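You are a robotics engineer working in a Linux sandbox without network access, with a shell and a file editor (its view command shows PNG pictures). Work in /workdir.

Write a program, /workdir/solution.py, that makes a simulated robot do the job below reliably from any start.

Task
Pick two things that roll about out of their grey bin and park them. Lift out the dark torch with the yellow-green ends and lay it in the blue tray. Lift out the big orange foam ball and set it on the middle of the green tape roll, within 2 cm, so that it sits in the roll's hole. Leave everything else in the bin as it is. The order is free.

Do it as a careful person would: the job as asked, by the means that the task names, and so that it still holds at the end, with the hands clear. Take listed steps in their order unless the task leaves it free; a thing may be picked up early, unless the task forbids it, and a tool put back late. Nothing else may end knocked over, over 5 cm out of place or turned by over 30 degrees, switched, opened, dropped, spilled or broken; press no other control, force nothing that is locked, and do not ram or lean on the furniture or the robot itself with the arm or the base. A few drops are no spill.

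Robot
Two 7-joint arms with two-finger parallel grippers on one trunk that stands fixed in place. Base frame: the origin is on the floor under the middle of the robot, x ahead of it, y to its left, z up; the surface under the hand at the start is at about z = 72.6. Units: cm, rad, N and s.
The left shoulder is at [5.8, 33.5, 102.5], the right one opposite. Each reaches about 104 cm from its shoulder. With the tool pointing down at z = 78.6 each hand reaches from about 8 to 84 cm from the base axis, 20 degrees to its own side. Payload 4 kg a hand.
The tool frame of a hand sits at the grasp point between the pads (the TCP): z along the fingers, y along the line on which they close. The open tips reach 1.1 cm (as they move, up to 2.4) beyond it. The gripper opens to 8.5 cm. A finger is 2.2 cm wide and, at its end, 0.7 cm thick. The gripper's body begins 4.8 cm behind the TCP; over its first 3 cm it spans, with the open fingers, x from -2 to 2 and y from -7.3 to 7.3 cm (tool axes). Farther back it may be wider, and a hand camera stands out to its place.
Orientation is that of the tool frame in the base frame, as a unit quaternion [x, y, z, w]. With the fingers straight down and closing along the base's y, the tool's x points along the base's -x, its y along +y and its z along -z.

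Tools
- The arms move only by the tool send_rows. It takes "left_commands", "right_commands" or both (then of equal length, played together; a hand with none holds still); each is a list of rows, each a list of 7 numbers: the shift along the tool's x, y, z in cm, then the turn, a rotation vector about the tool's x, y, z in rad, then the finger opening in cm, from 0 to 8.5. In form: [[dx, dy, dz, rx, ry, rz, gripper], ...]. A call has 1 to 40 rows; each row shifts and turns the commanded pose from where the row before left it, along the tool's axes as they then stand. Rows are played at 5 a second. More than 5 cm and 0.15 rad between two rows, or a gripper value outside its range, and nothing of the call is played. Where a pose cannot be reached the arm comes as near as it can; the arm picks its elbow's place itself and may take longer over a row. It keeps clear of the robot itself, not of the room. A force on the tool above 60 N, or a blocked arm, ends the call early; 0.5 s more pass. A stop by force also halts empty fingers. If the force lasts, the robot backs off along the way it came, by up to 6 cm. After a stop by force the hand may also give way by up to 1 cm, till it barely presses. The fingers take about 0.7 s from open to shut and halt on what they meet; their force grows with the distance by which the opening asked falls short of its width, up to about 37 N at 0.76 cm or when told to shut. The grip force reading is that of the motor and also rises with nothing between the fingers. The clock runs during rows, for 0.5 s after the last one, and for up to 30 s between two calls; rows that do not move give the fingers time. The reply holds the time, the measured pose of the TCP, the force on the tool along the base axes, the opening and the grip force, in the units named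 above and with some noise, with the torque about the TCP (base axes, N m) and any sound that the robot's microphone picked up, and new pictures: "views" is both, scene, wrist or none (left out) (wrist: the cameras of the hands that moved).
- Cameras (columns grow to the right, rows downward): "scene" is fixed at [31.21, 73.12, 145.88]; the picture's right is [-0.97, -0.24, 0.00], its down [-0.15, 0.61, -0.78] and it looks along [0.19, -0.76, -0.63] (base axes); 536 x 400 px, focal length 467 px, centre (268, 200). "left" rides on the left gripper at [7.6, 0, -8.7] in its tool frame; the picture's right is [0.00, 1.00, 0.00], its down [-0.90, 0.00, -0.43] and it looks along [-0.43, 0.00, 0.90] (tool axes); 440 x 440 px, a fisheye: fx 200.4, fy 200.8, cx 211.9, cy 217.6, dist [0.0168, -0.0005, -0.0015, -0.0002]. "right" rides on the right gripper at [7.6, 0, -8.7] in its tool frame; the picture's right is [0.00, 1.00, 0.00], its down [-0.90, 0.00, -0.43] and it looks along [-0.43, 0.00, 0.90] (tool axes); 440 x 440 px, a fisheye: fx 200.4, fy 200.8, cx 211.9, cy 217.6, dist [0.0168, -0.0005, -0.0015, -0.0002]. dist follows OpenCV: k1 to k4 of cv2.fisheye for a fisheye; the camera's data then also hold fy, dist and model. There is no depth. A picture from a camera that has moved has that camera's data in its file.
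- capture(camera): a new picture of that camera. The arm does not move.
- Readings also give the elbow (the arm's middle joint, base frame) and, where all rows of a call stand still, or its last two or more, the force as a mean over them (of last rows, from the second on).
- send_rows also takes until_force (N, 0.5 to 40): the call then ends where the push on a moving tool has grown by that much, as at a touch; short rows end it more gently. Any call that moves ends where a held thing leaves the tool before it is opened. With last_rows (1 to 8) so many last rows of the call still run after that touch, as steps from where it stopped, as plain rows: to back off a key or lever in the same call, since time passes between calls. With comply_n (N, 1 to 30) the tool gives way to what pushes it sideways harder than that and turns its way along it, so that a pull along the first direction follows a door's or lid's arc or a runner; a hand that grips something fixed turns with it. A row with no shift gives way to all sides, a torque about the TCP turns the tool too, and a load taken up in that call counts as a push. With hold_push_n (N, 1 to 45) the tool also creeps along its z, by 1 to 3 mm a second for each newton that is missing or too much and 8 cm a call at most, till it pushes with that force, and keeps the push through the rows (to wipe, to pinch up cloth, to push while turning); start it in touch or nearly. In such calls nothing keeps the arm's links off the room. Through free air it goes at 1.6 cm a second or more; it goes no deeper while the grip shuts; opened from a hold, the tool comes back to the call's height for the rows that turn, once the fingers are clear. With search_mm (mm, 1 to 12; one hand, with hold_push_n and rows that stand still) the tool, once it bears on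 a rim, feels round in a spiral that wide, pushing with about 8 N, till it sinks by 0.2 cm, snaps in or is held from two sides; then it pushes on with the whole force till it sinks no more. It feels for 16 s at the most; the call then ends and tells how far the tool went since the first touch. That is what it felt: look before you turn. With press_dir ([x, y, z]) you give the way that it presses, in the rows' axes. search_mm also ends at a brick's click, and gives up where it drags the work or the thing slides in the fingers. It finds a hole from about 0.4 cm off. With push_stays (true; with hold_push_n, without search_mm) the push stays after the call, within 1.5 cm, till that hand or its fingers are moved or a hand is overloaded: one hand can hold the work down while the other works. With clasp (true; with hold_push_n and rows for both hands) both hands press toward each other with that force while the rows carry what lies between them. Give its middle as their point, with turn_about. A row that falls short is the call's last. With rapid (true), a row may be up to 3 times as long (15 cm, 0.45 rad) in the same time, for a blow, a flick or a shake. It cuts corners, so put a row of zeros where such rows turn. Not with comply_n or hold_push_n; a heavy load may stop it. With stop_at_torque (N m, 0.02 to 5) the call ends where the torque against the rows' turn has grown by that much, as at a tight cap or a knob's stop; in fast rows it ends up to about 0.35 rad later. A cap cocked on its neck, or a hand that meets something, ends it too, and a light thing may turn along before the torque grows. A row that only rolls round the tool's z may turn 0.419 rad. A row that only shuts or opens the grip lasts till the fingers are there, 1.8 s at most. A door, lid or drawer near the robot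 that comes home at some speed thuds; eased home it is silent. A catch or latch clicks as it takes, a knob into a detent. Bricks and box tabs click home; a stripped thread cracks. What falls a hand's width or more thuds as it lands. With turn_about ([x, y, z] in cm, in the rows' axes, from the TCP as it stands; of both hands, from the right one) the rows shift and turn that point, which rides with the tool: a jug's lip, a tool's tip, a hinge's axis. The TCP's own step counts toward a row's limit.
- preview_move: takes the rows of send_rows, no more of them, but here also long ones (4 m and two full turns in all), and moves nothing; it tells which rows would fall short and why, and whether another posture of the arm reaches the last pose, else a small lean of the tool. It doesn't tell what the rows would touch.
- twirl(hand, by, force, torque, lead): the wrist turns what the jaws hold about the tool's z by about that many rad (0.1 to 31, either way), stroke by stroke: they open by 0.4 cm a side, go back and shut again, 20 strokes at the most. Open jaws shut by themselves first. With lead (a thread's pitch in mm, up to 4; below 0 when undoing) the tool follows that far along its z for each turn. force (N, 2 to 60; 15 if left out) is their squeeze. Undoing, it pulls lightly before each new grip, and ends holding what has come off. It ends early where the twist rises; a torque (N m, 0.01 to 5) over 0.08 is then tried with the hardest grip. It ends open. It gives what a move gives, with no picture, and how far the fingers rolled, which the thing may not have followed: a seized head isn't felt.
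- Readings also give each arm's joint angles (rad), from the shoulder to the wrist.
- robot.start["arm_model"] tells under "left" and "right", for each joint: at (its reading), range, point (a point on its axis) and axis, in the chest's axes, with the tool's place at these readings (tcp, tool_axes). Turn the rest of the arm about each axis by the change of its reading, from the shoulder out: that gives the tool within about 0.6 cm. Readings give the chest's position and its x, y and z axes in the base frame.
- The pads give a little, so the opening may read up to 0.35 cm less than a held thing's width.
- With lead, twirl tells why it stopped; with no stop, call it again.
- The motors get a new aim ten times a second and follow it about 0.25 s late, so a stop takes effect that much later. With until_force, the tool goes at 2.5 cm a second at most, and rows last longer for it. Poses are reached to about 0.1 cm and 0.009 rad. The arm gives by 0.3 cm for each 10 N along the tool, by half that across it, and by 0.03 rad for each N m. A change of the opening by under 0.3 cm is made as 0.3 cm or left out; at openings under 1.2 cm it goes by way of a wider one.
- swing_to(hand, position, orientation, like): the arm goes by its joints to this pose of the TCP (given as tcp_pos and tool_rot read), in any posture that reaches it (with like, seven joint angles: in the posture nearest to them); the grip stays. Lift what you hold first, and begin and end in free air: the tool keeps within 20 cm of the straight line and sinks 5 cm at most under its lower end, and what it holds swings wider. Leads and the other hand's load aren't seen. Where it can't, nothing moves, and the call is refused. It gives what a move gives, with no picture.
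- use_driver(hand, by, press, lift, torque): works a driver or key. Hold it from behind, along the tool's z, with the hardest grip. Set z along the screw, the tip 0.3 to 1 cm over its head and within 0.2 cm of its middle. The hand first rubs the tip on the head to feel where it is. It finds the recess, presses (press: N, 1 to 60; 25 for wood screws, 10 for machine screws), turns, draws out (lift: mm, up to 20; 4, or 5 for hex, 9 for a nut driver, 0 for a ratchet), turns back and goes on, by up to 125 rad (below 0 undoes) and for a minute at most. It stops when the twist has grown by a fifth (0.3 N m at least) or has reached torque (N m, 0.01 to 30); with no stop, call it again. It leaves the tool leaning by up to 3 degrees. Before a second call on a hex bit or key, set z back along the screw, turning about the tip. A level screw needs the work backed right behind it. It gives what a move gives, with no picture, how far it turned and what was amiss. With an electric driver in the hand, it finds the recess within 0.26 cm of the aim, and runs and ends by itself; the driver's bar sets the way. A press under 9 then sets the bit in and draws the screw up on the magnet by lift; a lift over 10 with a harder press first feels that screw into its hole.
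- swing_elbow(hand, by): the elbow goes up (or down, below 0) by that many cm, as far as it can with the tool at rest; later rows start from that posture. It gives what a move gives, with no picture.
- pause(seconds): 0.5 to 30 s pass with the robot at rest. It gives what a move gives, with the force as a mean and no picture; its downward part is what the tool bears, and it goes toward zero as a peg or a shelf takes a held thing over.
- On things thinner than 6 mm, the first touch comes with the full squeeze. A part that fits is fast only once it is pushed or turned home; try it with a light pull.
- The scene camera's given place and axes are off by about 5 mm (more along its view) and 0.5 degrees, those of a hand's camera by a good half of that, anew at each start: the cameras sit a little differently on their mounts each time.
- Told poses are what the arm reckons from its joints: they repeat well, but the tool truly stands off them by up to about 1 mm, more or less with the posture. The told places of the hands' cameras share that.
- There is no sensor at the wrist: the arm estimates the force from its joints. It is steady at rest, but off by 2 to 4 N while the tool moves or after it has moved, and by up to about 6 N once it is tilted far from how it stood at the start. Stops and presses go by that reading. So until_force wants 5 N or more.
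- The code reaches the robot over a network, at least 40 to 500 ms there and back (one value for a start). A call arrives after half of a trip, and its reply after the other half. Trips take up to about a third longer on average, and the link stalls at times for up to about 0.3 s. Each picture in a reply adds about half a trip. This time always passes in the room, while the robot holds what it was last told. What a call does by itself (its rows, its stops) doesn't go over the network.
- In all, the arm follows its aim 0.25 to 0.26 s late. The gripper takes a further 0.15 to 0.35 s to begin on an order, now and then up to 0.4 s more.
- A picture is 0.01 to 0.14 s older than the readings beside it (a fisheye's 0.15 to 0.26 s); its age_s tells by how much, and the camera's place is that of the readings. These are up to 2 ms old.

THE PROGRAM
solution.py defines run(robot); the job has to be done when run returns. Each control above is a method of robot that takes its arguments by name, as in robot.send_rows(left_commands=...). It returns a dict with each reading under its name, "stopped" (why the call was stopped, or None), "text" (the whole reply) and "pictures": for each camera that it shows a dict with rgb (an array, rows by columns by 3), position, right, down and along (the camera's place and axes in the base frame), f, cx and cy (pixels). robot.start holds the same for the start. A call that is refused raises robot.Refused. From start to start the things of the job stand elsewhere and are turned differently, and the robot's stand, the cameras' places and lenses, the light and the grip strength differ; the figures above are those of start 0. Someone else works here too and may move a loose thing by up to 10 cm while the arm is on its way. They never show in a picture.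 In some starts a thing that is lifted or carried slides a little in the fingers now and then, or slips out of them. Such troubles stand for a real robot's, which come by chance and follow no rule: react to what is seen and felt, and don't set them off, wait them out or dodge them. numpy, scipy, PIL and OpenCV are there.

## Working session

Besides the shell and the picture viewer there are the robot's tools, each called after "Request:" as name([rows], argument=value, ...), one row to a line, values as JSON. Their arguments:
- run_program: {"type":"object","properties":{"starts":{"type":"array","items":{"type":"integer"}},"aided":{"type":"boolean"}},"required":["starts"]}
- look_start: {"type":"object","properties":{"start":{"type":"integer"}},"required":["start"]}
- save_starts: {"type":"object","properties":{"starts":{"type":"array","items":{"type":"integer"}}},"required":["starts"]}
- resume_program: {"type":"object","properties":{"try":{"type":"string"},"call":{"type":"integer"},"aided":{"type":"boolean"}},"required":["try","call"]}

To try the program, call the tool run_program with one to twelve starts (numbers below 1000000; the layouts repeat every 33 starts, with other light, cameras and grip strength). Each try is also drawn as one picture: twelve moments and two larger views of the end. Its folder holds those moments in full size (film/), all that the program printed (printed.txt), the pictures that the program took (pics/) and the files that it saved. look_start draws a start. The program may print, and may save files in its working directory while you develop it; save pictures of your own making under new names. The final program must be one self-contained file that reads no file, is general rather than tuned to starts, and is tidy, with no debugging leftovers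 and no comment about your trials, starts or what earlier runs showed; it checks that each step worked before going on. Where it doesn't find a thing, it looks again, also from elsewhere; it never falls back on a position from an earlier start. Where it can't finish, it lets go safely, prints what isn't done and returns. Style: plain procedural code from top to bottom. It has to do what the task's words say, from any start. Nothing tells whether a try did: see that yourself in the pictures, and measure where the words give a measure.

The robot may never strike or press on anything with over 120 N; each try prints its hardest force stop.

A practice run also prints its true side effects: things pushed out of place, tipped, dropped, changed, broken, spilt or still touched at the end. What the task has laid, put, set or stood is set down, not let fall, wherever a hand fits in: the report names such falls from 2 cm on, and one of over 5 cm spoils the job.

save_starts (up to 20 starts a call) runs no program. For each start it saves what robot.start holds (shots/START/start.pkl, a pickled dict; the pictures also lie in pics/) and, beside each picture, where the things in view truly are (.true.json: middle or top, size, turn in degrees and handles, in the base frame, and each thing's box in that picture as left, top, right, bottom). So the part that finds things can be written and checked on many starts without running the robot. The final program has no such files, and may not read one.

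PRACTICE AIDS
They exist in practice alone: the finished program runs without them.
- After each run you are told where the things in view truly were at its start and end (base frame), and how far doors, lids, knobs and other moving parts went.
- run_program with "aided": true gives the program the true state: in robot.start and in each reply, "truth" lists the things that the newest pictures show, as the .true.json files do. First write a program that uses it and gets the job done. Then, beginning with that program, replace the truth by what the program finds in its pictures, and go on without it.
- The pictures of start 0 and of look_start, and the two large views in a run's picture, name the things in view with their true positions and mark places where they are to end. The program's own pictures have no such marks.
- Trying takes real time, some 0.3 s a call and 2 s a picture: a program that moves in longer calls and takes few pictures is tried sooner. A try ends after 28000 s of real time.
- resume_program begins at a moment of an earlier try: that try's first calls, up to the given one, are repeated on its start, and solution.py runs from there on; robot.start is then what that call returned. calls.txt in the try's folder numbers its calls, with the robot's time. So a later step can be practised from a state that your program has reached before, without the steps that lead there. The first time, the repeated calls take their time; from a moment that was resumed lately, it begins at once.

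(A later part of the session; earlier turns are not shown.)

```bash
cd /workdir && sed -n 10,66p runs/010_start22/log.txt | grep -v "bin \|move " | cut -c1-160
```

```text
   plan torch [70.17 17.95 76.18 -0.   -0.04 -0.07] cost 0.31 opening 6.0 reach 64.8
t17 l [ 62.71  17.77 103.05  -0.     0.    -0.13] F [1.0, 0.9, 1.7] w 6.04 0.0
t19 l [69.46 18.09 92.96  0.   -0.04 -0.07] F [0.7, 1.8, 2.4] w 6.04 0.1
   #2 left torch [70.83 17.87 75.3  -0.07  0.04] (1.0, 1.0, 1.0) truth [70.7, 18.0, 75.3] -4.0
   plan torch [70.2  17.92 76.18 -0.   -0.04 -0.07] cost 0.31 opening 6.0 reach 64.9
t26 l [70.03 17.87 81.67 -0.01 -0.04 -0.07] F [0.9, -0.1, 0.8] w 6.04 0.0
   #3 left torch [70.84 17.84 75.3  -0.07  0.04] (1.0, 1.0, 1.0) truth [70.7, 18.0, 75.3] -4.0
t30 l [70.22 17.87 76.2  -0.   -0.04 -0.06] F [2.3, 0.8, 1.8] w 6.04 0.2
   #4 left torch [70.85 17.83 75.3  -0.07  0.04] (1.0, 1.0, 1.0) truth [70.7, 18.0, 75.3] -4.0
t32 l [70.2  17.91 76.17 -0.   -0.04 -0.06] F [0.7, 0.0, 1.5] w 3.65 22.7
   in hand [-0.11 -0.12 -0.19  0.   -0.  ] 1.0 1.0 pose [70.74 17.76 75.11 -0.06  0.04] truth [70.7, 17.9, 75.3] -3.0
t34 l [70.25 17.91 80.72 -0.   -0.04 -0.07] F [2.4, 0.4, -1.1] w 3.65 22.6
   in hand [-0.04 -0.1  -0.01  0.   -0.  ] 1.0 1.0 pose [70.76 17.77 79.65 -0.07  0.03] truth [70.7, 17.9, 79.9] -4.0
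t36 l [69.72 17.98 88.73 -0.   -0.04 -0.06] F [1.4, 0.9, 2.1] w 2.05 0.1 stopped in row 5 (left hand): the held thing left the tool; the commanded pose is now t
attempt failed
t38 l [69.57 18.   93.01 -0.   -0.05 -0.06] F [1.8, 0.1, 1.0] w 2.05 0.1
t40 l [ 62.19  17.9  102.98   0.     0.    -0.13] F [2.1, 0.3, 1.1] w 2.05 0.2
   #7 left torch [66.62 18.27 75.3   0.09  0.04] (1.0, 0.86, 1.0) truth [66.4, 18.2, 76.1] 5.0
   plan torch [65.99 18.21 76.18  0.   -0.04  0.09] cost 0.39 opening 6.0 reach 60.8
t43 l [ 62.22  17.91 102.95   0.     0.    -0.13] F [2.0, 0.1, 1.3] w 6.04 0.0
t45 l [65.36 18.15 93.01 -0.   -0.04  0.09] F [1.2, 0.0, 2.3] w 6.04 0.0
   #8 left torch [66.62 18.21 75.97  0.1  -0.04] (1.0, 1.0, 0.85) truth [66.4, 18.2, 76.1] 5.0
   plan torch [65.99 18.14 76.59  0.01 -0.06  0.1 ] cost 0.10 opening 6.0 reach 60.2
t52 l [65.59 18.16 82.09  0.01 -0.06  0.1 ] F [1.1, -0.3, 2.9] w 6.04 0.0
   #9 left torch [66.55 18.16 75.9   0.09 -0.05] (1.0, 1.0, 0.85) truth [66.4, 18.2, 76.1] 5.0
t56 l [66.   18.09 76.46  0.01 -0.06  0.1 ] F [1.5, -0.2, 3.0] w 6.04 0.1
   #10 left torch [66.53 18.11 75.86  0.1  -0.05] (1.0, 0.86, 0.85) truth [66.4, 18.2, 76.1] 5.0
t59 l [66.01 18.11 76.53  0.   -0.06  0.09] F [0.7, 0.1, 2.4] w 3.69 22.6
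   in hand [-0.   -0.18 -0.02  0.02 -0.  ] 0.89 0.91 pose [66.52 17.98 75.83  0.11 -0.05] truth [66.4, 18.1, 76.1] 6.0
t61 l [65.9  18.13 81.05  0.01 -0.07  0.1 ] F [0.8, 0.1, 1.2] w 2.13 0.4 stopped in row 8 (left hand): the held thing left the tool; the commanded pose is now t
attempt failed
t63 l [65.09 17.94 93.01  0.01 -0.06  0.1 ] F [0.8, 0.8, 1.3] w 1.98 0.0
t65 l [ 58.44  18.2  102.99   0.    -0.    -0.14] F [1.4, 1.2, 3.3] w 1.98 0.0
   #12 left torch [66.11 18.17 75.3   0.13  0.04] (1.0, 0.81, 1.0) truth [65.8, 18.1, 77.0] 8.0
   plan torch [65.48 18.09 76.18  0.   -0.04  0.13] cost 0.36 opening 6.0 reach 60.4
t68 l [ 58.43  18.18 102.95   0.     0.    -0.14] F [1.9, 1.2, 3.3] w 5.97 0.0
t70 l [64.87 17.98 93.04  0.   -0.04  0.12] F [0.9, -0.1, 1.9] w 5.97 0.1
   #13 left torch [65.94 18.07 76.96  0.15 -0.15] (1.0, 1.0, 0.85) truth [65.8, 18.1, 77.0] 8.0
   plan torch [65.32 17.98 77.64  0.01 -0.05  0.15] cost 0.11 opening 6.0 reach 59.9
t76 l [65.02 17.89 83.14  0.   -0.06  0.14] F [2.4, -0.6, 1.7] w 5.97 0.1
   #14 left torch [65.87 18.06 76.77  0.14 -0.19] (1.0, 1.0, 0.85) truth [65.8, 18.1, 77.0] 8.0
t80 l [65.26 17.98 77.42  0.01 -0.05  0.15] F [1.1, 1.2, 2.3] w 5.97 0.1
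   #15 left torch [65.89 18.03 76.59  0.14 -0.16] (1.0, 0.86, 0.85) truth [65.8, 18.1, 77.0] 8.0
t83 l [65.27 17.98 77.46  0.01 -0.05  0.14] F [0.9, 0.8, 2.6] w 3.65 22.4
   in hand [ 0.02 -0.15  0.04  0.01 -0.01] 0.86 0.88 pose [65.9  17.93 76.63  0.15 -0.17] truth [65.8, 18.1, 77.0] 8.0
t86 l [65.16 18.01 81.93  0.   -0.06  0.14] F [1.2, -0.5, 0.8] w 3.65 22.4
   in hand [ 0.01 -0.07  0.04  0.    0.  ] 0.86 0.88 pose [65.78 18.02 81.14  0.15 -0.16] truth [65.7, 18.1, 81.5] 8.0
t88 l [64.43 17.78 93.03  0.01 -0.06  0.14] F [0.8, -1.4, -0.4] w 3.61 22.3
   in hand [ 0.02 -0.09 -0.05  0.   -0.04] 0.78 0.86 pose [65.07 17.79 92.19  0.15 -0.2 ] truth [64.9, 17.9, 92.5] 8.0
   plan tray [36.05 25.79 75.27  0.27 -0.12  1.14] cost 0.93 opening 6.0 reach 30.5
t92 l [33.81 20.71 93.14  0.27 -0.12  1.14] F [2.2, 1.3, 0.6] w 3.61 22.1
   in hand [-0.01  0.   -0.16  0.   -0.04] 0.73 0.89 pose [34.14 21.45 92.31  1.14 -0.  ] truth [34.1, 21.3, 92.6] 65.0
   #19 left tray [36.28 26.71 76.    0.79  0.  ] (0.79, 1.0, 1.0) truth [36.4, 26.8, 74.0] 135.0
```

```bash
cd /workdir && ls && cat mk.sh && wc -l part1.py part2.py dbg.py && cat part1.py
```

```text
__pycache__
col.py
dbg.py
dv.py
ed.py
lib0.py
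meas.py
mk.sh
part1.py
part1_v1.py
part2.py
part2_v1.py
pics
runs
shots
solution.py
start0
tcal.py
tplan.py
treg.py
ttorch.py
tvis.py
#!/bin/bash
cd /workdir
if [ "$1" = final ]; then cat part1.py part2.py | grep -v '#DBG$' > solution.py; else cat part1.py part2.py dbg.py > solution.py; fi
python3 -m py_compile solution.py
  473 part1.py
  597 part2.py
   23 dbg.py
 1093 total
"""Lay the torch in the blue tray and set the foam ball on the green tape roll.

Lengths are in cm and angles in rad. The pose of a thing is [x, y, z, yaw, pitch].
The pose of a hand is [x, y, z, lean about x, lean about y, yaw]; with all three
angles at zero the fingers point down and the hand's camera is on the far side.
"""
from types import SimpleNamespace

import cv2
import numpy as np
from scipy.ndimage import map_coordinates
from scipy.optimize import least_squares
from scipy.spatial.transform import Rotation

HANDS = ("left", "right")
SIDE = {"left": 1.0, "right": -1.0}

# Sizes of the furniture and of the things.
TABLE_Z = 72.0
BIN = SimpleNamespace(floor=np.array([21.5, 21.5]), rim=np.array([27.2, 27.2]), low=73.0, top=84.5)
TRAY = SimpleNamespace(floor=np.array([11.5, 9.0]), rim=np.array([12.4, 9.85]), low=72.3, top=76.0)
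BALL_R = 3.3
ROLL_R, ROLL_CORE_R, ROLL_HOLE_R, ROLL_TOP = 3.1, 2.05, 1.65, 73.9
SEAT_Z = ROLL_TOP + np.sqrt(BALL_R ** 2 - ROLL_HOLE_R ** 2)
TORCH_RISE, TORCH_PITCH = 2.3, 0.04
# The torch as pairs of a place along its axis and a radius: its bulk, and the edges of its yellow-green parts.
TORCH_BODY = np.array([[-7.0, 1.7], [-6.0, 2.1], [-4.5, 1.9], [-3.0, 1.9], [-1.5, 1.9], [0.0, 1.9],
                       [1.5, 1.9], [3.0, 2.0], [5.0, 2.7], [6.2, 2.9]])
TORCH_SEAMS = [(-5.0, 1.92), (3.58, 1.98), (6.3, 2.68)]
TORCH_FLANKS = [(-6.6, 2.05), (-6.3, 2.05), (-6.0, 2.05), (-5.7, 2.05), (4.3, 2.38), (4.9, 2.6), (5.5, 2.62), (6.0, 2.62)]
CLUTTER_HEIGHT = 5.5
LEVEL = {"ball": 76.0, "torch": 75.8, "roll": ROLL_TOP, "tray": TRAY.top, "bin": BIN.top}  # where each outline lies

# How each thing is handled.
GOAL = {"torch": "tray", "ball": "roll"}
OPENINGS = {"torch": (6.0, 5.2, 4.6), "ball": (8.5, 7.7, 7.0)}  # the narrower ones are for tight places
SHUT = {"torch": 2.0, "ball": 4.0}  # the opening asked in a grip
GRIPPED = {"torch": 3.6, "ball": 4.6}  # the opening that results
STAND_OFF = {"torch": 5.5, "ball": 5.5, "tray": 6.5, "roll": 6.0}  # from here the last look is taken
SAFE_Z = 93.0  # from this height on, a hand and its load clear the bin's rim
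WRIST_BACK = 31.0  # from the TCP back to the wrist joint

# How far a fit may stray from its guess, for each part of a pose.
LYING = np.array([8, 8, 0.05, 0.5, 0.005])
PROPPED = np.array([8, 8, 2.0, 0.5, 0.3])
HELD = np.array([2, 2, 2, 0.3, 0.5])

# The stretch of the table that is searched, as a grid.
CELL = 0.5
GRID = np.stack(np.meshgrid(np.arange(10, 112, CELL), np.arange(-70, 70, CELL), indexing="ij"), -1)


# ---------------------------------------------------------------- geometry

def unit(v):
    return v / (np.linalg.norm(v, axis=-1, keepdims=True) + 1e-9)


def wrap(angle):
    return (angle + np.pi) % (2 * np.pi) - np.pi


def flat_offset(points, pose):
    """Where points lie along and across a thing, seen from above."""
    c, s = np.cos(pose[3]), np.sin(pose[3])
    return (points[..., :2] - pose[:2]) @ np.array([[c, -s], [s, c]])


def within(points, pose, half):
    return (np.abs(flat_offset(points, pose)) < half).all(-1)


def torch_axis(pose):
    """Direction from the torch's tail to its head."""
    return np.array([np.cos(pose[3]) * np.cos(pose[4]), np.sin(pose[3]) * np.cos(pose[4]), np.sin(pose[4])])


def thing_spheres(kind, pose):
    """The ball or the torch as rows of [x, y, z, radius]."""
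    if kind == "ball":
        return np.array([[*pose[:3], BALL_R]])
    return np.column_stack([pose[:3] + TORCH_BODY[:, :1] * torch_axis(pose), TORCH_BODY[:, 1]])


def finger_spheres(opening):
    """Fingers, linkage and palm in the tool frame, as rows of [x, y, z, radius]."""
    knuckle_y = opening / 2 + 0.75
    swing = np.arccos((knuckle_y - 1.32) / 5.75)
    knuckle = np.array([knuckle_y, -7.75 + 5.75 * np.sin(swing)])
    crank = np.array([3.06, -8.35]) + 3.17 * np.array([np.cos(swing - 0.99), np.sin(swing - 0.99)])
    outer = knuckle + [1.75, -0.65]
    links = [(knuckle + [-0.4, 4.1], knuckle + [-0.3, 1.5], 0.75, 0.38, 4),
             (knuckle + [0.0, 1.5], knuckle, 0.75, 0.65, 2),
             (knuckle + [0.8, 0.0], outer, 0.75, 0.6, 2),
             (outer, crank, 0.8, 0.65, 4),
             (knuckle, np.array([1.32, -7.75]), 1.35, 0.65, 5)]
    rows = [[x, side * y, z, radius]
            for start, end, half_width, radius, count in links
            for y, z in np.linspace(start, end, count)
            for x in (-half_width, half_width) for side in (-1, 1)]
    return np.array(rows + [[0.0, y, -7.2, 2.2] for y in (-2.0, 0.0, 2.0)])


def hand_spheres(opening):
    """The whole hand: fingers, wrist, cable box, camera and the module over the camera."""
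    wrist = [[0.0, 0.0, z, 4.2] for z in np.arange(-12.0, -32.0, -3.0)]
    box = [[-5.7, y, z, 1.0] for y in (-1.6, 0.0, 1.6) for z in (-7.6, -9.5, -11.4)]
    camera = [[8.2, 0.0, -9.9, 2.4]] + [[6.5, y, -15.0, 1.9] for y in (-3.2, 0.0, 3.2)]
    return np.vstack([finger_spheres(opening), wrist, box, camera])


def ground(job, point):
    """Height of what lies under a point: the bin's floor, the tray's floor or the table."""
    if within(point, job.seen["bin"], BIN.floor + 0.5):
        return BIN.low
    if "tray" in job.seen and within(point, job.seen["tray"], TRAY.floor):
        return TRAY.low
    return TABLE_Z


# ---------------------------------------------------------------- pictures

def project(view, points):
    """Pixels at which points appear, and whether they lie in the camera's field."""
    local = (points - view["position"]) @ np.array([view["right"], view["down"], view["along"]]).T
    spread = np.hypot(local[..., 0], local[..., 1]) + 1e-9
    angle = np.arctan2(spread, local[..., 2])
    if view.get("model") == "fisheye":
        reach = angle * np.polyval([*view["dist"][::-1], 1.0], np.minimum(angle, 1.6) ** 2)
    else:
        reach = np.tan(np.minimum(angle, 1.4))
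    u = view["cx"] + view["f"] * local[..., 0] * reach / spread
    v = view["cy"] + view.get("fy", view["f"]) * local[..., 1] * reach / spread
    rows, columns = view["rgb"].shape[:2]
    return np.stack([u, v], -1), (angle < 1.09) & (u > 1) & (v > 1) & (u < columns - 2) & (v < rows - 2)


def sample(image, pixels):
    return map_coordinates(image, [pixels[..., 1], pixels[..., 0]], order=1, mode="nearest", output=np.float32)


def silhouette(view, spheres, margin):
    """Mask of the pixels that some spheres cover."""
    mask = np.zeros(view["rgb"].shape[:2], np.uint8)
    for *centre, radius in spheres:
        if np.linalg.norm(centre - view["position"]) > radius + margin:
            pixels, _ = project(view, sphere_outline(np.array(centre), radius + margin, view["position"], 16))
            cv2.fillPoly(mask, [np.round(pixels).astype(np.int32)], 1)
    return mask


def table_colour(picture):
    """The table's colour in a picture that shows the strip in front of the robot."""
    strip = np.stack(np.meshgrid(np.arange(22.0, 46.0), np.arange(-60.0, 80.0), [TABLE_Z]), -1).reshape(-1, 3)
    pixels, inside = project(picture, strip)
    smooth = cv2.GaussianBlur(picture["rgb"], (0, 0), 1.5).astype(np.float32)
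    colours = smooth[pixels[inside, 1].astype(int), pixels[inside, 0].astype(int)]
    if len(colours) < 50:
        colours = smooth[::4, ::4].reshape(-1, 3)
    pale = colours[(colours.min(1) > 0.68 * colours.max(1)) & (colours.max(1) < 251)]
    if len(pale) < 20:
        return np.array([200.0, 200.0, 185.0], np.float32)
    return np.median(pale[pale[:, 1] >= np.percentile(pale[:, 1], 60)], 0)


def mount_error(job, hand, picture):
    """How far a hand's camera sits off its told place, in tool axes, from where the open pads appear."""
    pose, half = hand_pose(job, hand), job.reading[hand + "_width"] / 2
    edges = [([-1.1, 0, -2.2], [-1.1, 0, 0.5], [-1, -1, 0]), ([-0.6, 0, 1.1], [0.6, 0, 1.1], [0, -1, 1]),
             ([1.1, 0.15, 1.1], [1.1, 0.5, 1.1], [1, 0, 1])]
    pairs = np.array([[(point + gap * np.array(outward) + [0, half, 0]) * [1, side, 1] for gap in (-0.07, 0.07)]
                      for start, end, outward in edges for point in np.linspace(start, end, 6) for side in (-1, 1)])
    light = np.log(cv2.GaussianBlur(picture["rgb"].max(-1).astype(np.float32), (0, 0), 0.7) + 25)
    best = np.zeros(3)
    for step in (0.12, 0.03):
        steps = np.arange(-9, 10) * step
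        shifts = best + np.stack(np.meshgrid(steps, steps, steps), -1).reshape(-1, 3)
        pixels, _ = project(picture, pose[:3] + (pairs - shifts[:, None, None]) @ tool_axes(pose).T)
        contrast = np.tanh(1.5 * np.diff(sample(light, pixels))).mean((1, 2))
        best = shifts[contrast.argmax()]
    return best * [1, 1, 0.75] if contrast.max() > 0.4 else np.zeros(3)


def make_view(job, camera, picture):
    """Sort a picture's pixels by colour, with the table as white, and mark what the hand hides."""
    view = dict(picture, camera=camera)
    colour = cv2.GaussianBlur(picture["rgb"].astype(np.float32), (0, 0), 0.8) / job.white[camera]
    hue, saturation, value = cv2.split(cv2.cvtColor(colour, cv2.COLOR_RGB2HSV))
    hue = np.where(hue > 300, hue - 360, hue)
    chroma = saturation * value
    soft = cv2.GaussianBlur(colour, (0, 0), 1.2) + 0.01
    coolness = np.log(soft[..., 2] / soft[..., 0])
    view["hue"], view["saturation"], view["value"] = hue, saturation, value
    view["masks"] = {
        "ball": (hue > -12) & (hue < 30) & (saturation > 0.27) & (chroma > 0.12),
        "torch": (hue > 48) & (hue < 95) & (saturation > 0.13) & (chroma > 0.065),
        "roll": (hue > 85) & (hue < 170) & (saturation > 0.19) & (chroma > 0.06),
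        "tray": (hue > 200) & (hue < 240) & (saturation > 0.31) & (chroma > 0.1),
        "bin": (coolness > 0.06) & (coolness < 0.3) & (value > 0.2) & (value < 0.95),
    }
    view["hidden"] = np.zeros(value.shape, np.uint8)
    if camera in HANDS:
        pose = hand_pose(job, camera)
        view["position"] = picture["position"] + tool_axes(pose) @ job.mount[camera]
        fingers = to_base(pose, finger_spheres(job.reading[camera + "_width"]))
        view["hidden"] = cv2.morphologyEx(silhouette(view, fingers, 0.3), cv2.MORPH_CLOSE, np.ones((9, 9)))
    return view


def hiding(view, kind, pose):
    """A view in which what the ball or the torch covers counts as hidden."""
    return dict(view, hidden=view["hidden"] | silhouette(view, thing_spheres(kind, pose), 0.3))


def in_sight(job, view, points, kind):
    """Pixels of points, and whether nothing known stands between them and the camera."""
    pixels, clear = project(view, points)
    clear &= sample(view["hidden"], pixels) < 0.5
    if kind != "bin":
        eye = view["position"]
        share = np.clip((BIN.top - points[..., 2:]) / np.maximum(eye[2] - points[..., 2:], 1e-3), 0, 1)
        crossing = points + share * (eye - points)
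        in_bin = wall_distance(points, job.seen["bin"], BIN) < 0
        over_bin = wall_distance(crossing, job.seen["bin"], BIN) < 0
        clear &= (in_bin == over_bin) | (points[..., 2] > BIN.top)
    return pixels, clear


def wall_distance(points, pose, box):
    """How far points lie outside the planes of a bin's or a tray's sloping walls."""
    slope = (box.rim - box.floor) / (box.top - box.low)
    half = box.floor + slope * (points[..., 2:] - box.low)
    return ((np.abs(flat_offset(points, pose)) - half) / np.hypot(1, slope)).max(-1)


# ---------------------------------------------------------------- finding things

def sphere_outline(centre, radius, eye, count=40):
    distance = max(np.linalg.norm(centre - eye), radius + 0.1)
    ahead = unit(centre - eye)
    across = unit(np.cross(ahead, [0.3, 1.0, 0.01]))
    turn = np.linspace(0, 2 * np.pi, count, endpoint=False)[:, None]
    ring = np.cos(turn) * across + np.sin(turn) * np.cross(ahead, across)
    return centre - ahead * radius ** 2 / distance + ring * radius * np.sqrt(1 - (radius / distance) ** 2)


def torch_outline(pose, eye):
    """Edges of the yellow-green tail cap and head band."""
    axis = torch_axis(pose)
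    across = np.cross(axis, eye - pose[:3])
    distance, across = max(np.linalg.norm(across), 3.0), unit(across)
    facing = np.cross(across, axis)
    seams = [(s, r, turn) for s, r in TORCH_SEAMS for turn in np.linspace(-1.0, 1.0, 7)]
    flanks = [(s, r, side * np.arccos(r / distance)) for s, r in TORCH_FLANKS for side in (-1, 1)]
    s, r, turn = np.array(seams + flanks).T[:, :, None]
    return pose[:3] + s * axis + r * (np.cos(turn) * facing + np.sin(turn) * across)


def roll_outline(pose, eye):
    """Inner edge of the green top, and the outer edge of the top or, where the side shows, of the foot."""
    turn = np.linspace(0, 2 * np.pi, 28, endpoint=False)
    ring = np.column_stack([np.cos(turn), np.sin(turn), 0 * turn])
    outer = pose[:3] + ROLL_R * ring
    outer[ring @ (eye - pose[:3]) > ROLL_R, 2] -= ROLL_TOP - TABLE_Z
    return np.vstack([pose[:3] + ROLL_CORE_R * ring, outer])


def box_outline(pose, eye, box, with_foot):
    """The four sides of a rim; with_foot puts the foot in its place where the outer wall shows."""
    sides = []
    for quarter in range(4):
        turn = pose[3] + quarter * np.pi / 2
        out, along = np.array([np.cos(turn), np.sin(turn), 0]), np.array([-np.sin(turn), np.cos(turn), 0])
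        steps = np.linspace(-0.8, 0.8, 14)[:, None]
        rim = pose[:3] + out * box.rim[quarter % 2] + steps * along * box.rim[1 - quarter % 2]
        drop = out * (box.floor - box.rim)[quarter % 2] + [0, 0, TABLE_Z - box.top]
        sides.append(rim + drop if with_foot and np.cross(along, -drop) @ (eye - rim[0]) > 0 else rim)
    return np.vstack(sides)


def outline(kind, pose, view):
    """Points at which a thing's colour ends in a view. A gripped ball is squashed to the view's "ball axes"."""
    eye = view["position"]
    if kind == "ball":
        axes = view.get("ball axes", BALL_R * np.eye(3))
        return pose[:3] + sphere_outline(np.zeros(3), 1.0, np.linalg.solve(axes, eye - pose[:3])) @ axes.T
    if kind == "torch":
        return torch_outline(pose, eye)
    if kind == "roll":
        return roll_outline(pose, eye)
    return box_outline(pose, eye, TRAY if kind == "tray" else BIN, kind == "tray")


def stencil(kind, yaw):
    """Cells round a thing's middle that have its colour from above, and cells that do not."""
    size = {"ball": 6, "roll": 5, "torch": 12, "tray": 20, "bin": 42}[kind]
    steps = np.arange(-size, size + CELL / 2, CELL)
    offset = flat_offset(np.stack(np.meshgrid(steps, steps, indexing="ij"), -1), np.array([0, 0, 0, yaw]))
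    along, across, radius = offset[..., 0], np.abs(offset[..., 1]), np.linalg.norm(offset, axis=-1)
    if kind == "ball":
        return radius < 3.1, (radius > 4.4) & (radius < 5.6)
    if kind == "roll":
        return (radius > 2.1) & (radius < 3.1), (radius < 1.7) | ((radius > 4.0) & (radius < 4.7))
    if kind == "torch":
        tail = (along > -7.6) & (along < -5.1) & (across < 1.8)
        head = (along > 3.6) & (along < 6.4) & (across < 2.5)
        barrel = (along > -3.5) & (along < 2.0)
        return tail | head, (np.abs(along) < 10) & (across < 5) & (barrel | (across > 3.7) | (along > 8.3))
    beyond = (np.abs(offset) - (TRAY if kind == "tray" else BIN).rim).max(-1)
    return (beyond < 0) & (beyond > -4), (beyond > 0) & (beyond < 2.5)


def rough_places(job, views, kind):
    """The likeliest few poses of a thing, from its colour laid flat on the grid."""
    height = LEVEL[kind]
    yaws = {"torch": np.arange(-180, 180, 10), "tray": np.arange(-90, 90, 6), "bin": np.arange(-45, 45, 3)}.get(kind, [0])
    points = np.dstack([GRID, np.full(GRID.shape[:2], height)])
    coloured, known = np.zeros((2, *GRID.shape[:2]), np.float32)
    for view in views:
        pixels, clear = in_sight(job, view, points, kind)
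        coloured += clear * sample(view["masks"][kind].astype(np.uint8), pixels) / len(views)
        known += clear / len(views)
    scores = []
    for yaw in np.radians(yaws):
        yes, no = (cells.astype(np.float32) for cells in stencil(kind, yaw))
        gain = cv2.filter2D(2 * coloured - known, -1, yes, borderType=cv2.BORDER_CONSTANT)
        loss = cv2.filter2D(coloured, -1, no, borderType=cv2.BORDER_CONSTANT)
        scores.append((gain - loss) / yes.sum())
    best, best_yaw = np.max(scores, 0), np.radians(yaws)[np.argmax(scores, 0)]
    places = []
    while len(places) < 3 and best.max() > 0.03:
        cell = np.unravel_index(best.argmax(), best.shape)
        places.append(np.array([*GRID[cell], height, best_yaw[cell], 0.0]))
        best[np.linalg.norm(GRID - GRID[cell], axis=-1) < 4] = 0
    return places


def edge_distance(view, kind):
    """Signed distance in pixels from the edge of a thing's colour."""
    if kind + " edge" not in view:
        mask = cv2.medianBlur(view["masks"][kind].astype(np.uint8), 3)
        outside = cv2.distanceTransform(1 - mask, cv2.DIST_L2, 5)
        inside = cv2.distanceTransform(mask, cv2.DIST_L2, 5)
        view[kind + " edge"] = cv2.GaussianBlur(np.where(mask, 0.5 - inside, outside - 0.5).clip(-60, 60), (0, 0), 0.7)
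    return view[kind + " edge"]


def fit_outline(job, views, kind, guess, leeway):
    """Lay a thing's outline on the edges of its colour, keeping within about leeway of the guess.

    Returns the pose, the share of the outline that is in sight and the share of that which lies on an edge.
    """
    def misses(pose):
        return np.concatenate([sample(edge_distance(view, kind), project(view, outline(kind, pose, view))[0])
                               for view in views])

    def shown(pose):
        return np.concatenate([in_sight(job, view, outline(kind, pose, view), kind)[1] for view in views])

    def residuals(change, used):
        return np.concatenate([misses(guess + change) * used, change / leeway])

    def slopes(change, used):
        steps = np.diag([0.03, 0.03, 0.03, 0.003, 0.003])
        here = residuals(change, used)
        return np.column_stack([(residuals(change + step, used) - here) / step.sum() for step in steps])

    change = np.zeros(5)
    for softness in (4.0, 1.0):
        used = shown(guess + change)
        change = least_squares(residuals, change, slopes, args=(used,), loss=soft_on(len(used), softness),
                               x_scale=[1, 1, 1, 0.1, 0.1], max_nfev=12, xtol=1e-3).x
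    pose = guess + change
    used = shown(pose)
    pixels_per_cm = views[-1]["f"] / np.linalg.norm(pose[:3] - views[-1]["position"])
    tolerance = max(2.5 if kind in ("bin", "tray") else 1.3, 0.18 * pixels_per_cm)
    return pose, used.mean(), (used & (np.abs(misses(pose)) < tolerance)).sum() / max(used.sum(), 1)


def soft_on(count, softness):
    """A loss for least_squares that discounts outliers among the first count residuals."""
    def loss(squares):
        scaled = 1 + squares[:count] / softness ** 2
        rho = np.array([squares, np.ones_like(squares), np.zeros_like(squares)])
        rho[0, :count], rho[1, :count] = softness ** 2 * np.log(scaled), 1 / scaled
        return rho
    return loss


def resting_pose(job, kind, pose):
    """The pose at which a thing would lie on the ground under it."""
    if kind == "ball":
        seated = "roll" in job.seen and np.linalg.norm(pose[:2] - job.seen["roll"][:2]) < 2.0
        return np.array([*pose[:2], SEAT_Z if seated else ground(job, pose) + BALL_R, 0.0, 0.0])
    if kind == "torch":
        return np.array([*pose[:2], ground(job, pose) + TORCH_RISE, pose[3], TORCH_PITCH])
    return np.array([*pose[:2], LEVEL[kind], pose[3], 0.0])


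def is_plausible(job, view, kind, pose):
    """Tell a thing from others of like colour and shape."""
    if kind == "ball":
        disc = (silhouette(view, thing_spheres(kind, pose), -0.8) > view["hidden"])
        return disc.any() and view["masks"][kind][disc].mean() > 0.7 and np.median(view["hue"][disc]) > 5.5
    if kind == "torch":
        pixels, clear = in_sight(job, view, thing_spheres(kind, pose)[3:7, :3], kind)
        return not clear.any() or np.median(sample(view["value"], pixels[clear])) < 0.55
    return kind == "bin" or wall_distance(pose[:3], job.seen["bin"], BIN) > 0


def detect(job, views, kind, least_shown=0.3):
    """Pose of a thing in some views of it, or None. The place where it was last seen is tried first.

    A thing is taken to lie on the ground; only if that fits badly may the ball or the torch lie on something else.
    """
    best, best_score, eye = None, 0.0, views[-1]["position"]
    known = [job.seen[kind]] if kind in job.seen else []
    for rank, guess in enumerate(known + rough_places(job, views, kind)):
        tries = [(resting_pose(job, kind, guess), LYING, 1.0)] + [(guess, PROPPED, 0.85)] * (kind in GOAL)
        for start, leeway, weight in tries:
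            pose, shown, support = fit_outline(job, views, kind, start, leeway)
            rise = pose[2] - resting_pose(job, kind, pose)[2]
            if rise < -1.0 or shown < least_shown or support < (0.5 if kind == "bin" else 0.65):
                continue
            if rise < 0.5:
                pose[:3] -= rise * (eye - pose[:3]) / (eye[2] - pose[2])
            score = weight * support * shown ** 0.25 * (1.0 if rank == 0 else 0.9)
            if score > best_score and is_plausible(job, views[-1], kind, pose):
                best, best_score = pose, score
                job.debug = (float(round(shown, 2)), float(round(support, 2)), weight)  #DBG
            if support > 0.8:
                break
        if best_score > 0.8:
            break
    return best


# ---------------------------------------------------------------- moving a hand

def tool_axes(pose):
    """Rotation matrix of one hand pose, or of many."""
    lean = np.concatenate([pose[..., 3:5], 0 * pose[..., :1]], -1)
    yaw = np.concatenate([0 * pose[..., :2], pose[..., 5:]], -1)
    return (Rotation.from_rotvec(lean) * Rotation.from_rotvec(yaw)).as_matrix() * [1, -1, -1]


def pose_from(position, axes, near_yaw):
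    """Hand pose for a position and a rotation matrix, or for many, with the yaw nearest to near_yaw."""
    finger = axes[..., 2]
    lean = unit(np.cross([0, 0, -1.0], finger)) * np.arccos(np.clip(-finger[..., 2:], -1, 1))
    upright = Rotation.from_rotvec(-lean).apply(axes[..., 0])
    yaw = near_yaw + wrap(np.arctan2(upright[..., 1], upright[..., 0]) - near_yaw)
    return np.concatenate([position, lean[..., :2], yaw[..., None]], -1)


def bearing(job, hand, point):
    """Direction from a hand's shoulder to a point."""
    offset = point[..., :2] - job.shoulder[hand][:2]
    return np.arctan2(offset[..., 1], offset[..., 0])


def hand_pose(job, hand):
    """A hand's measured pose. Its yaw is unwound by the last joint, which cannot turn right round."""
    position = np.array(job.reading[hand + "_tcp_pos"])
    twist = -SIDE[hand] * job.reading[hand + "_joint angles"][6]
    return pose_from(position, Rotation.from_quat(job.reading[hand + "_tool_rot"]).as_matrix(),
                     bearing(job, hand, position) + twist)


def to_base(pose, spheres):
    """Spheres of the tool frame, placed at one hand pose or at many."""
    centres = pose[..., None, :3] + spheres[:, :3] @ np.swapaxes(tool_axes(pose), -1, -2)
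    return np.concatenate([centres, np.broadcast_to(spheres[:, 3:], (*centres.shape[:-1], 1))], -1)
```

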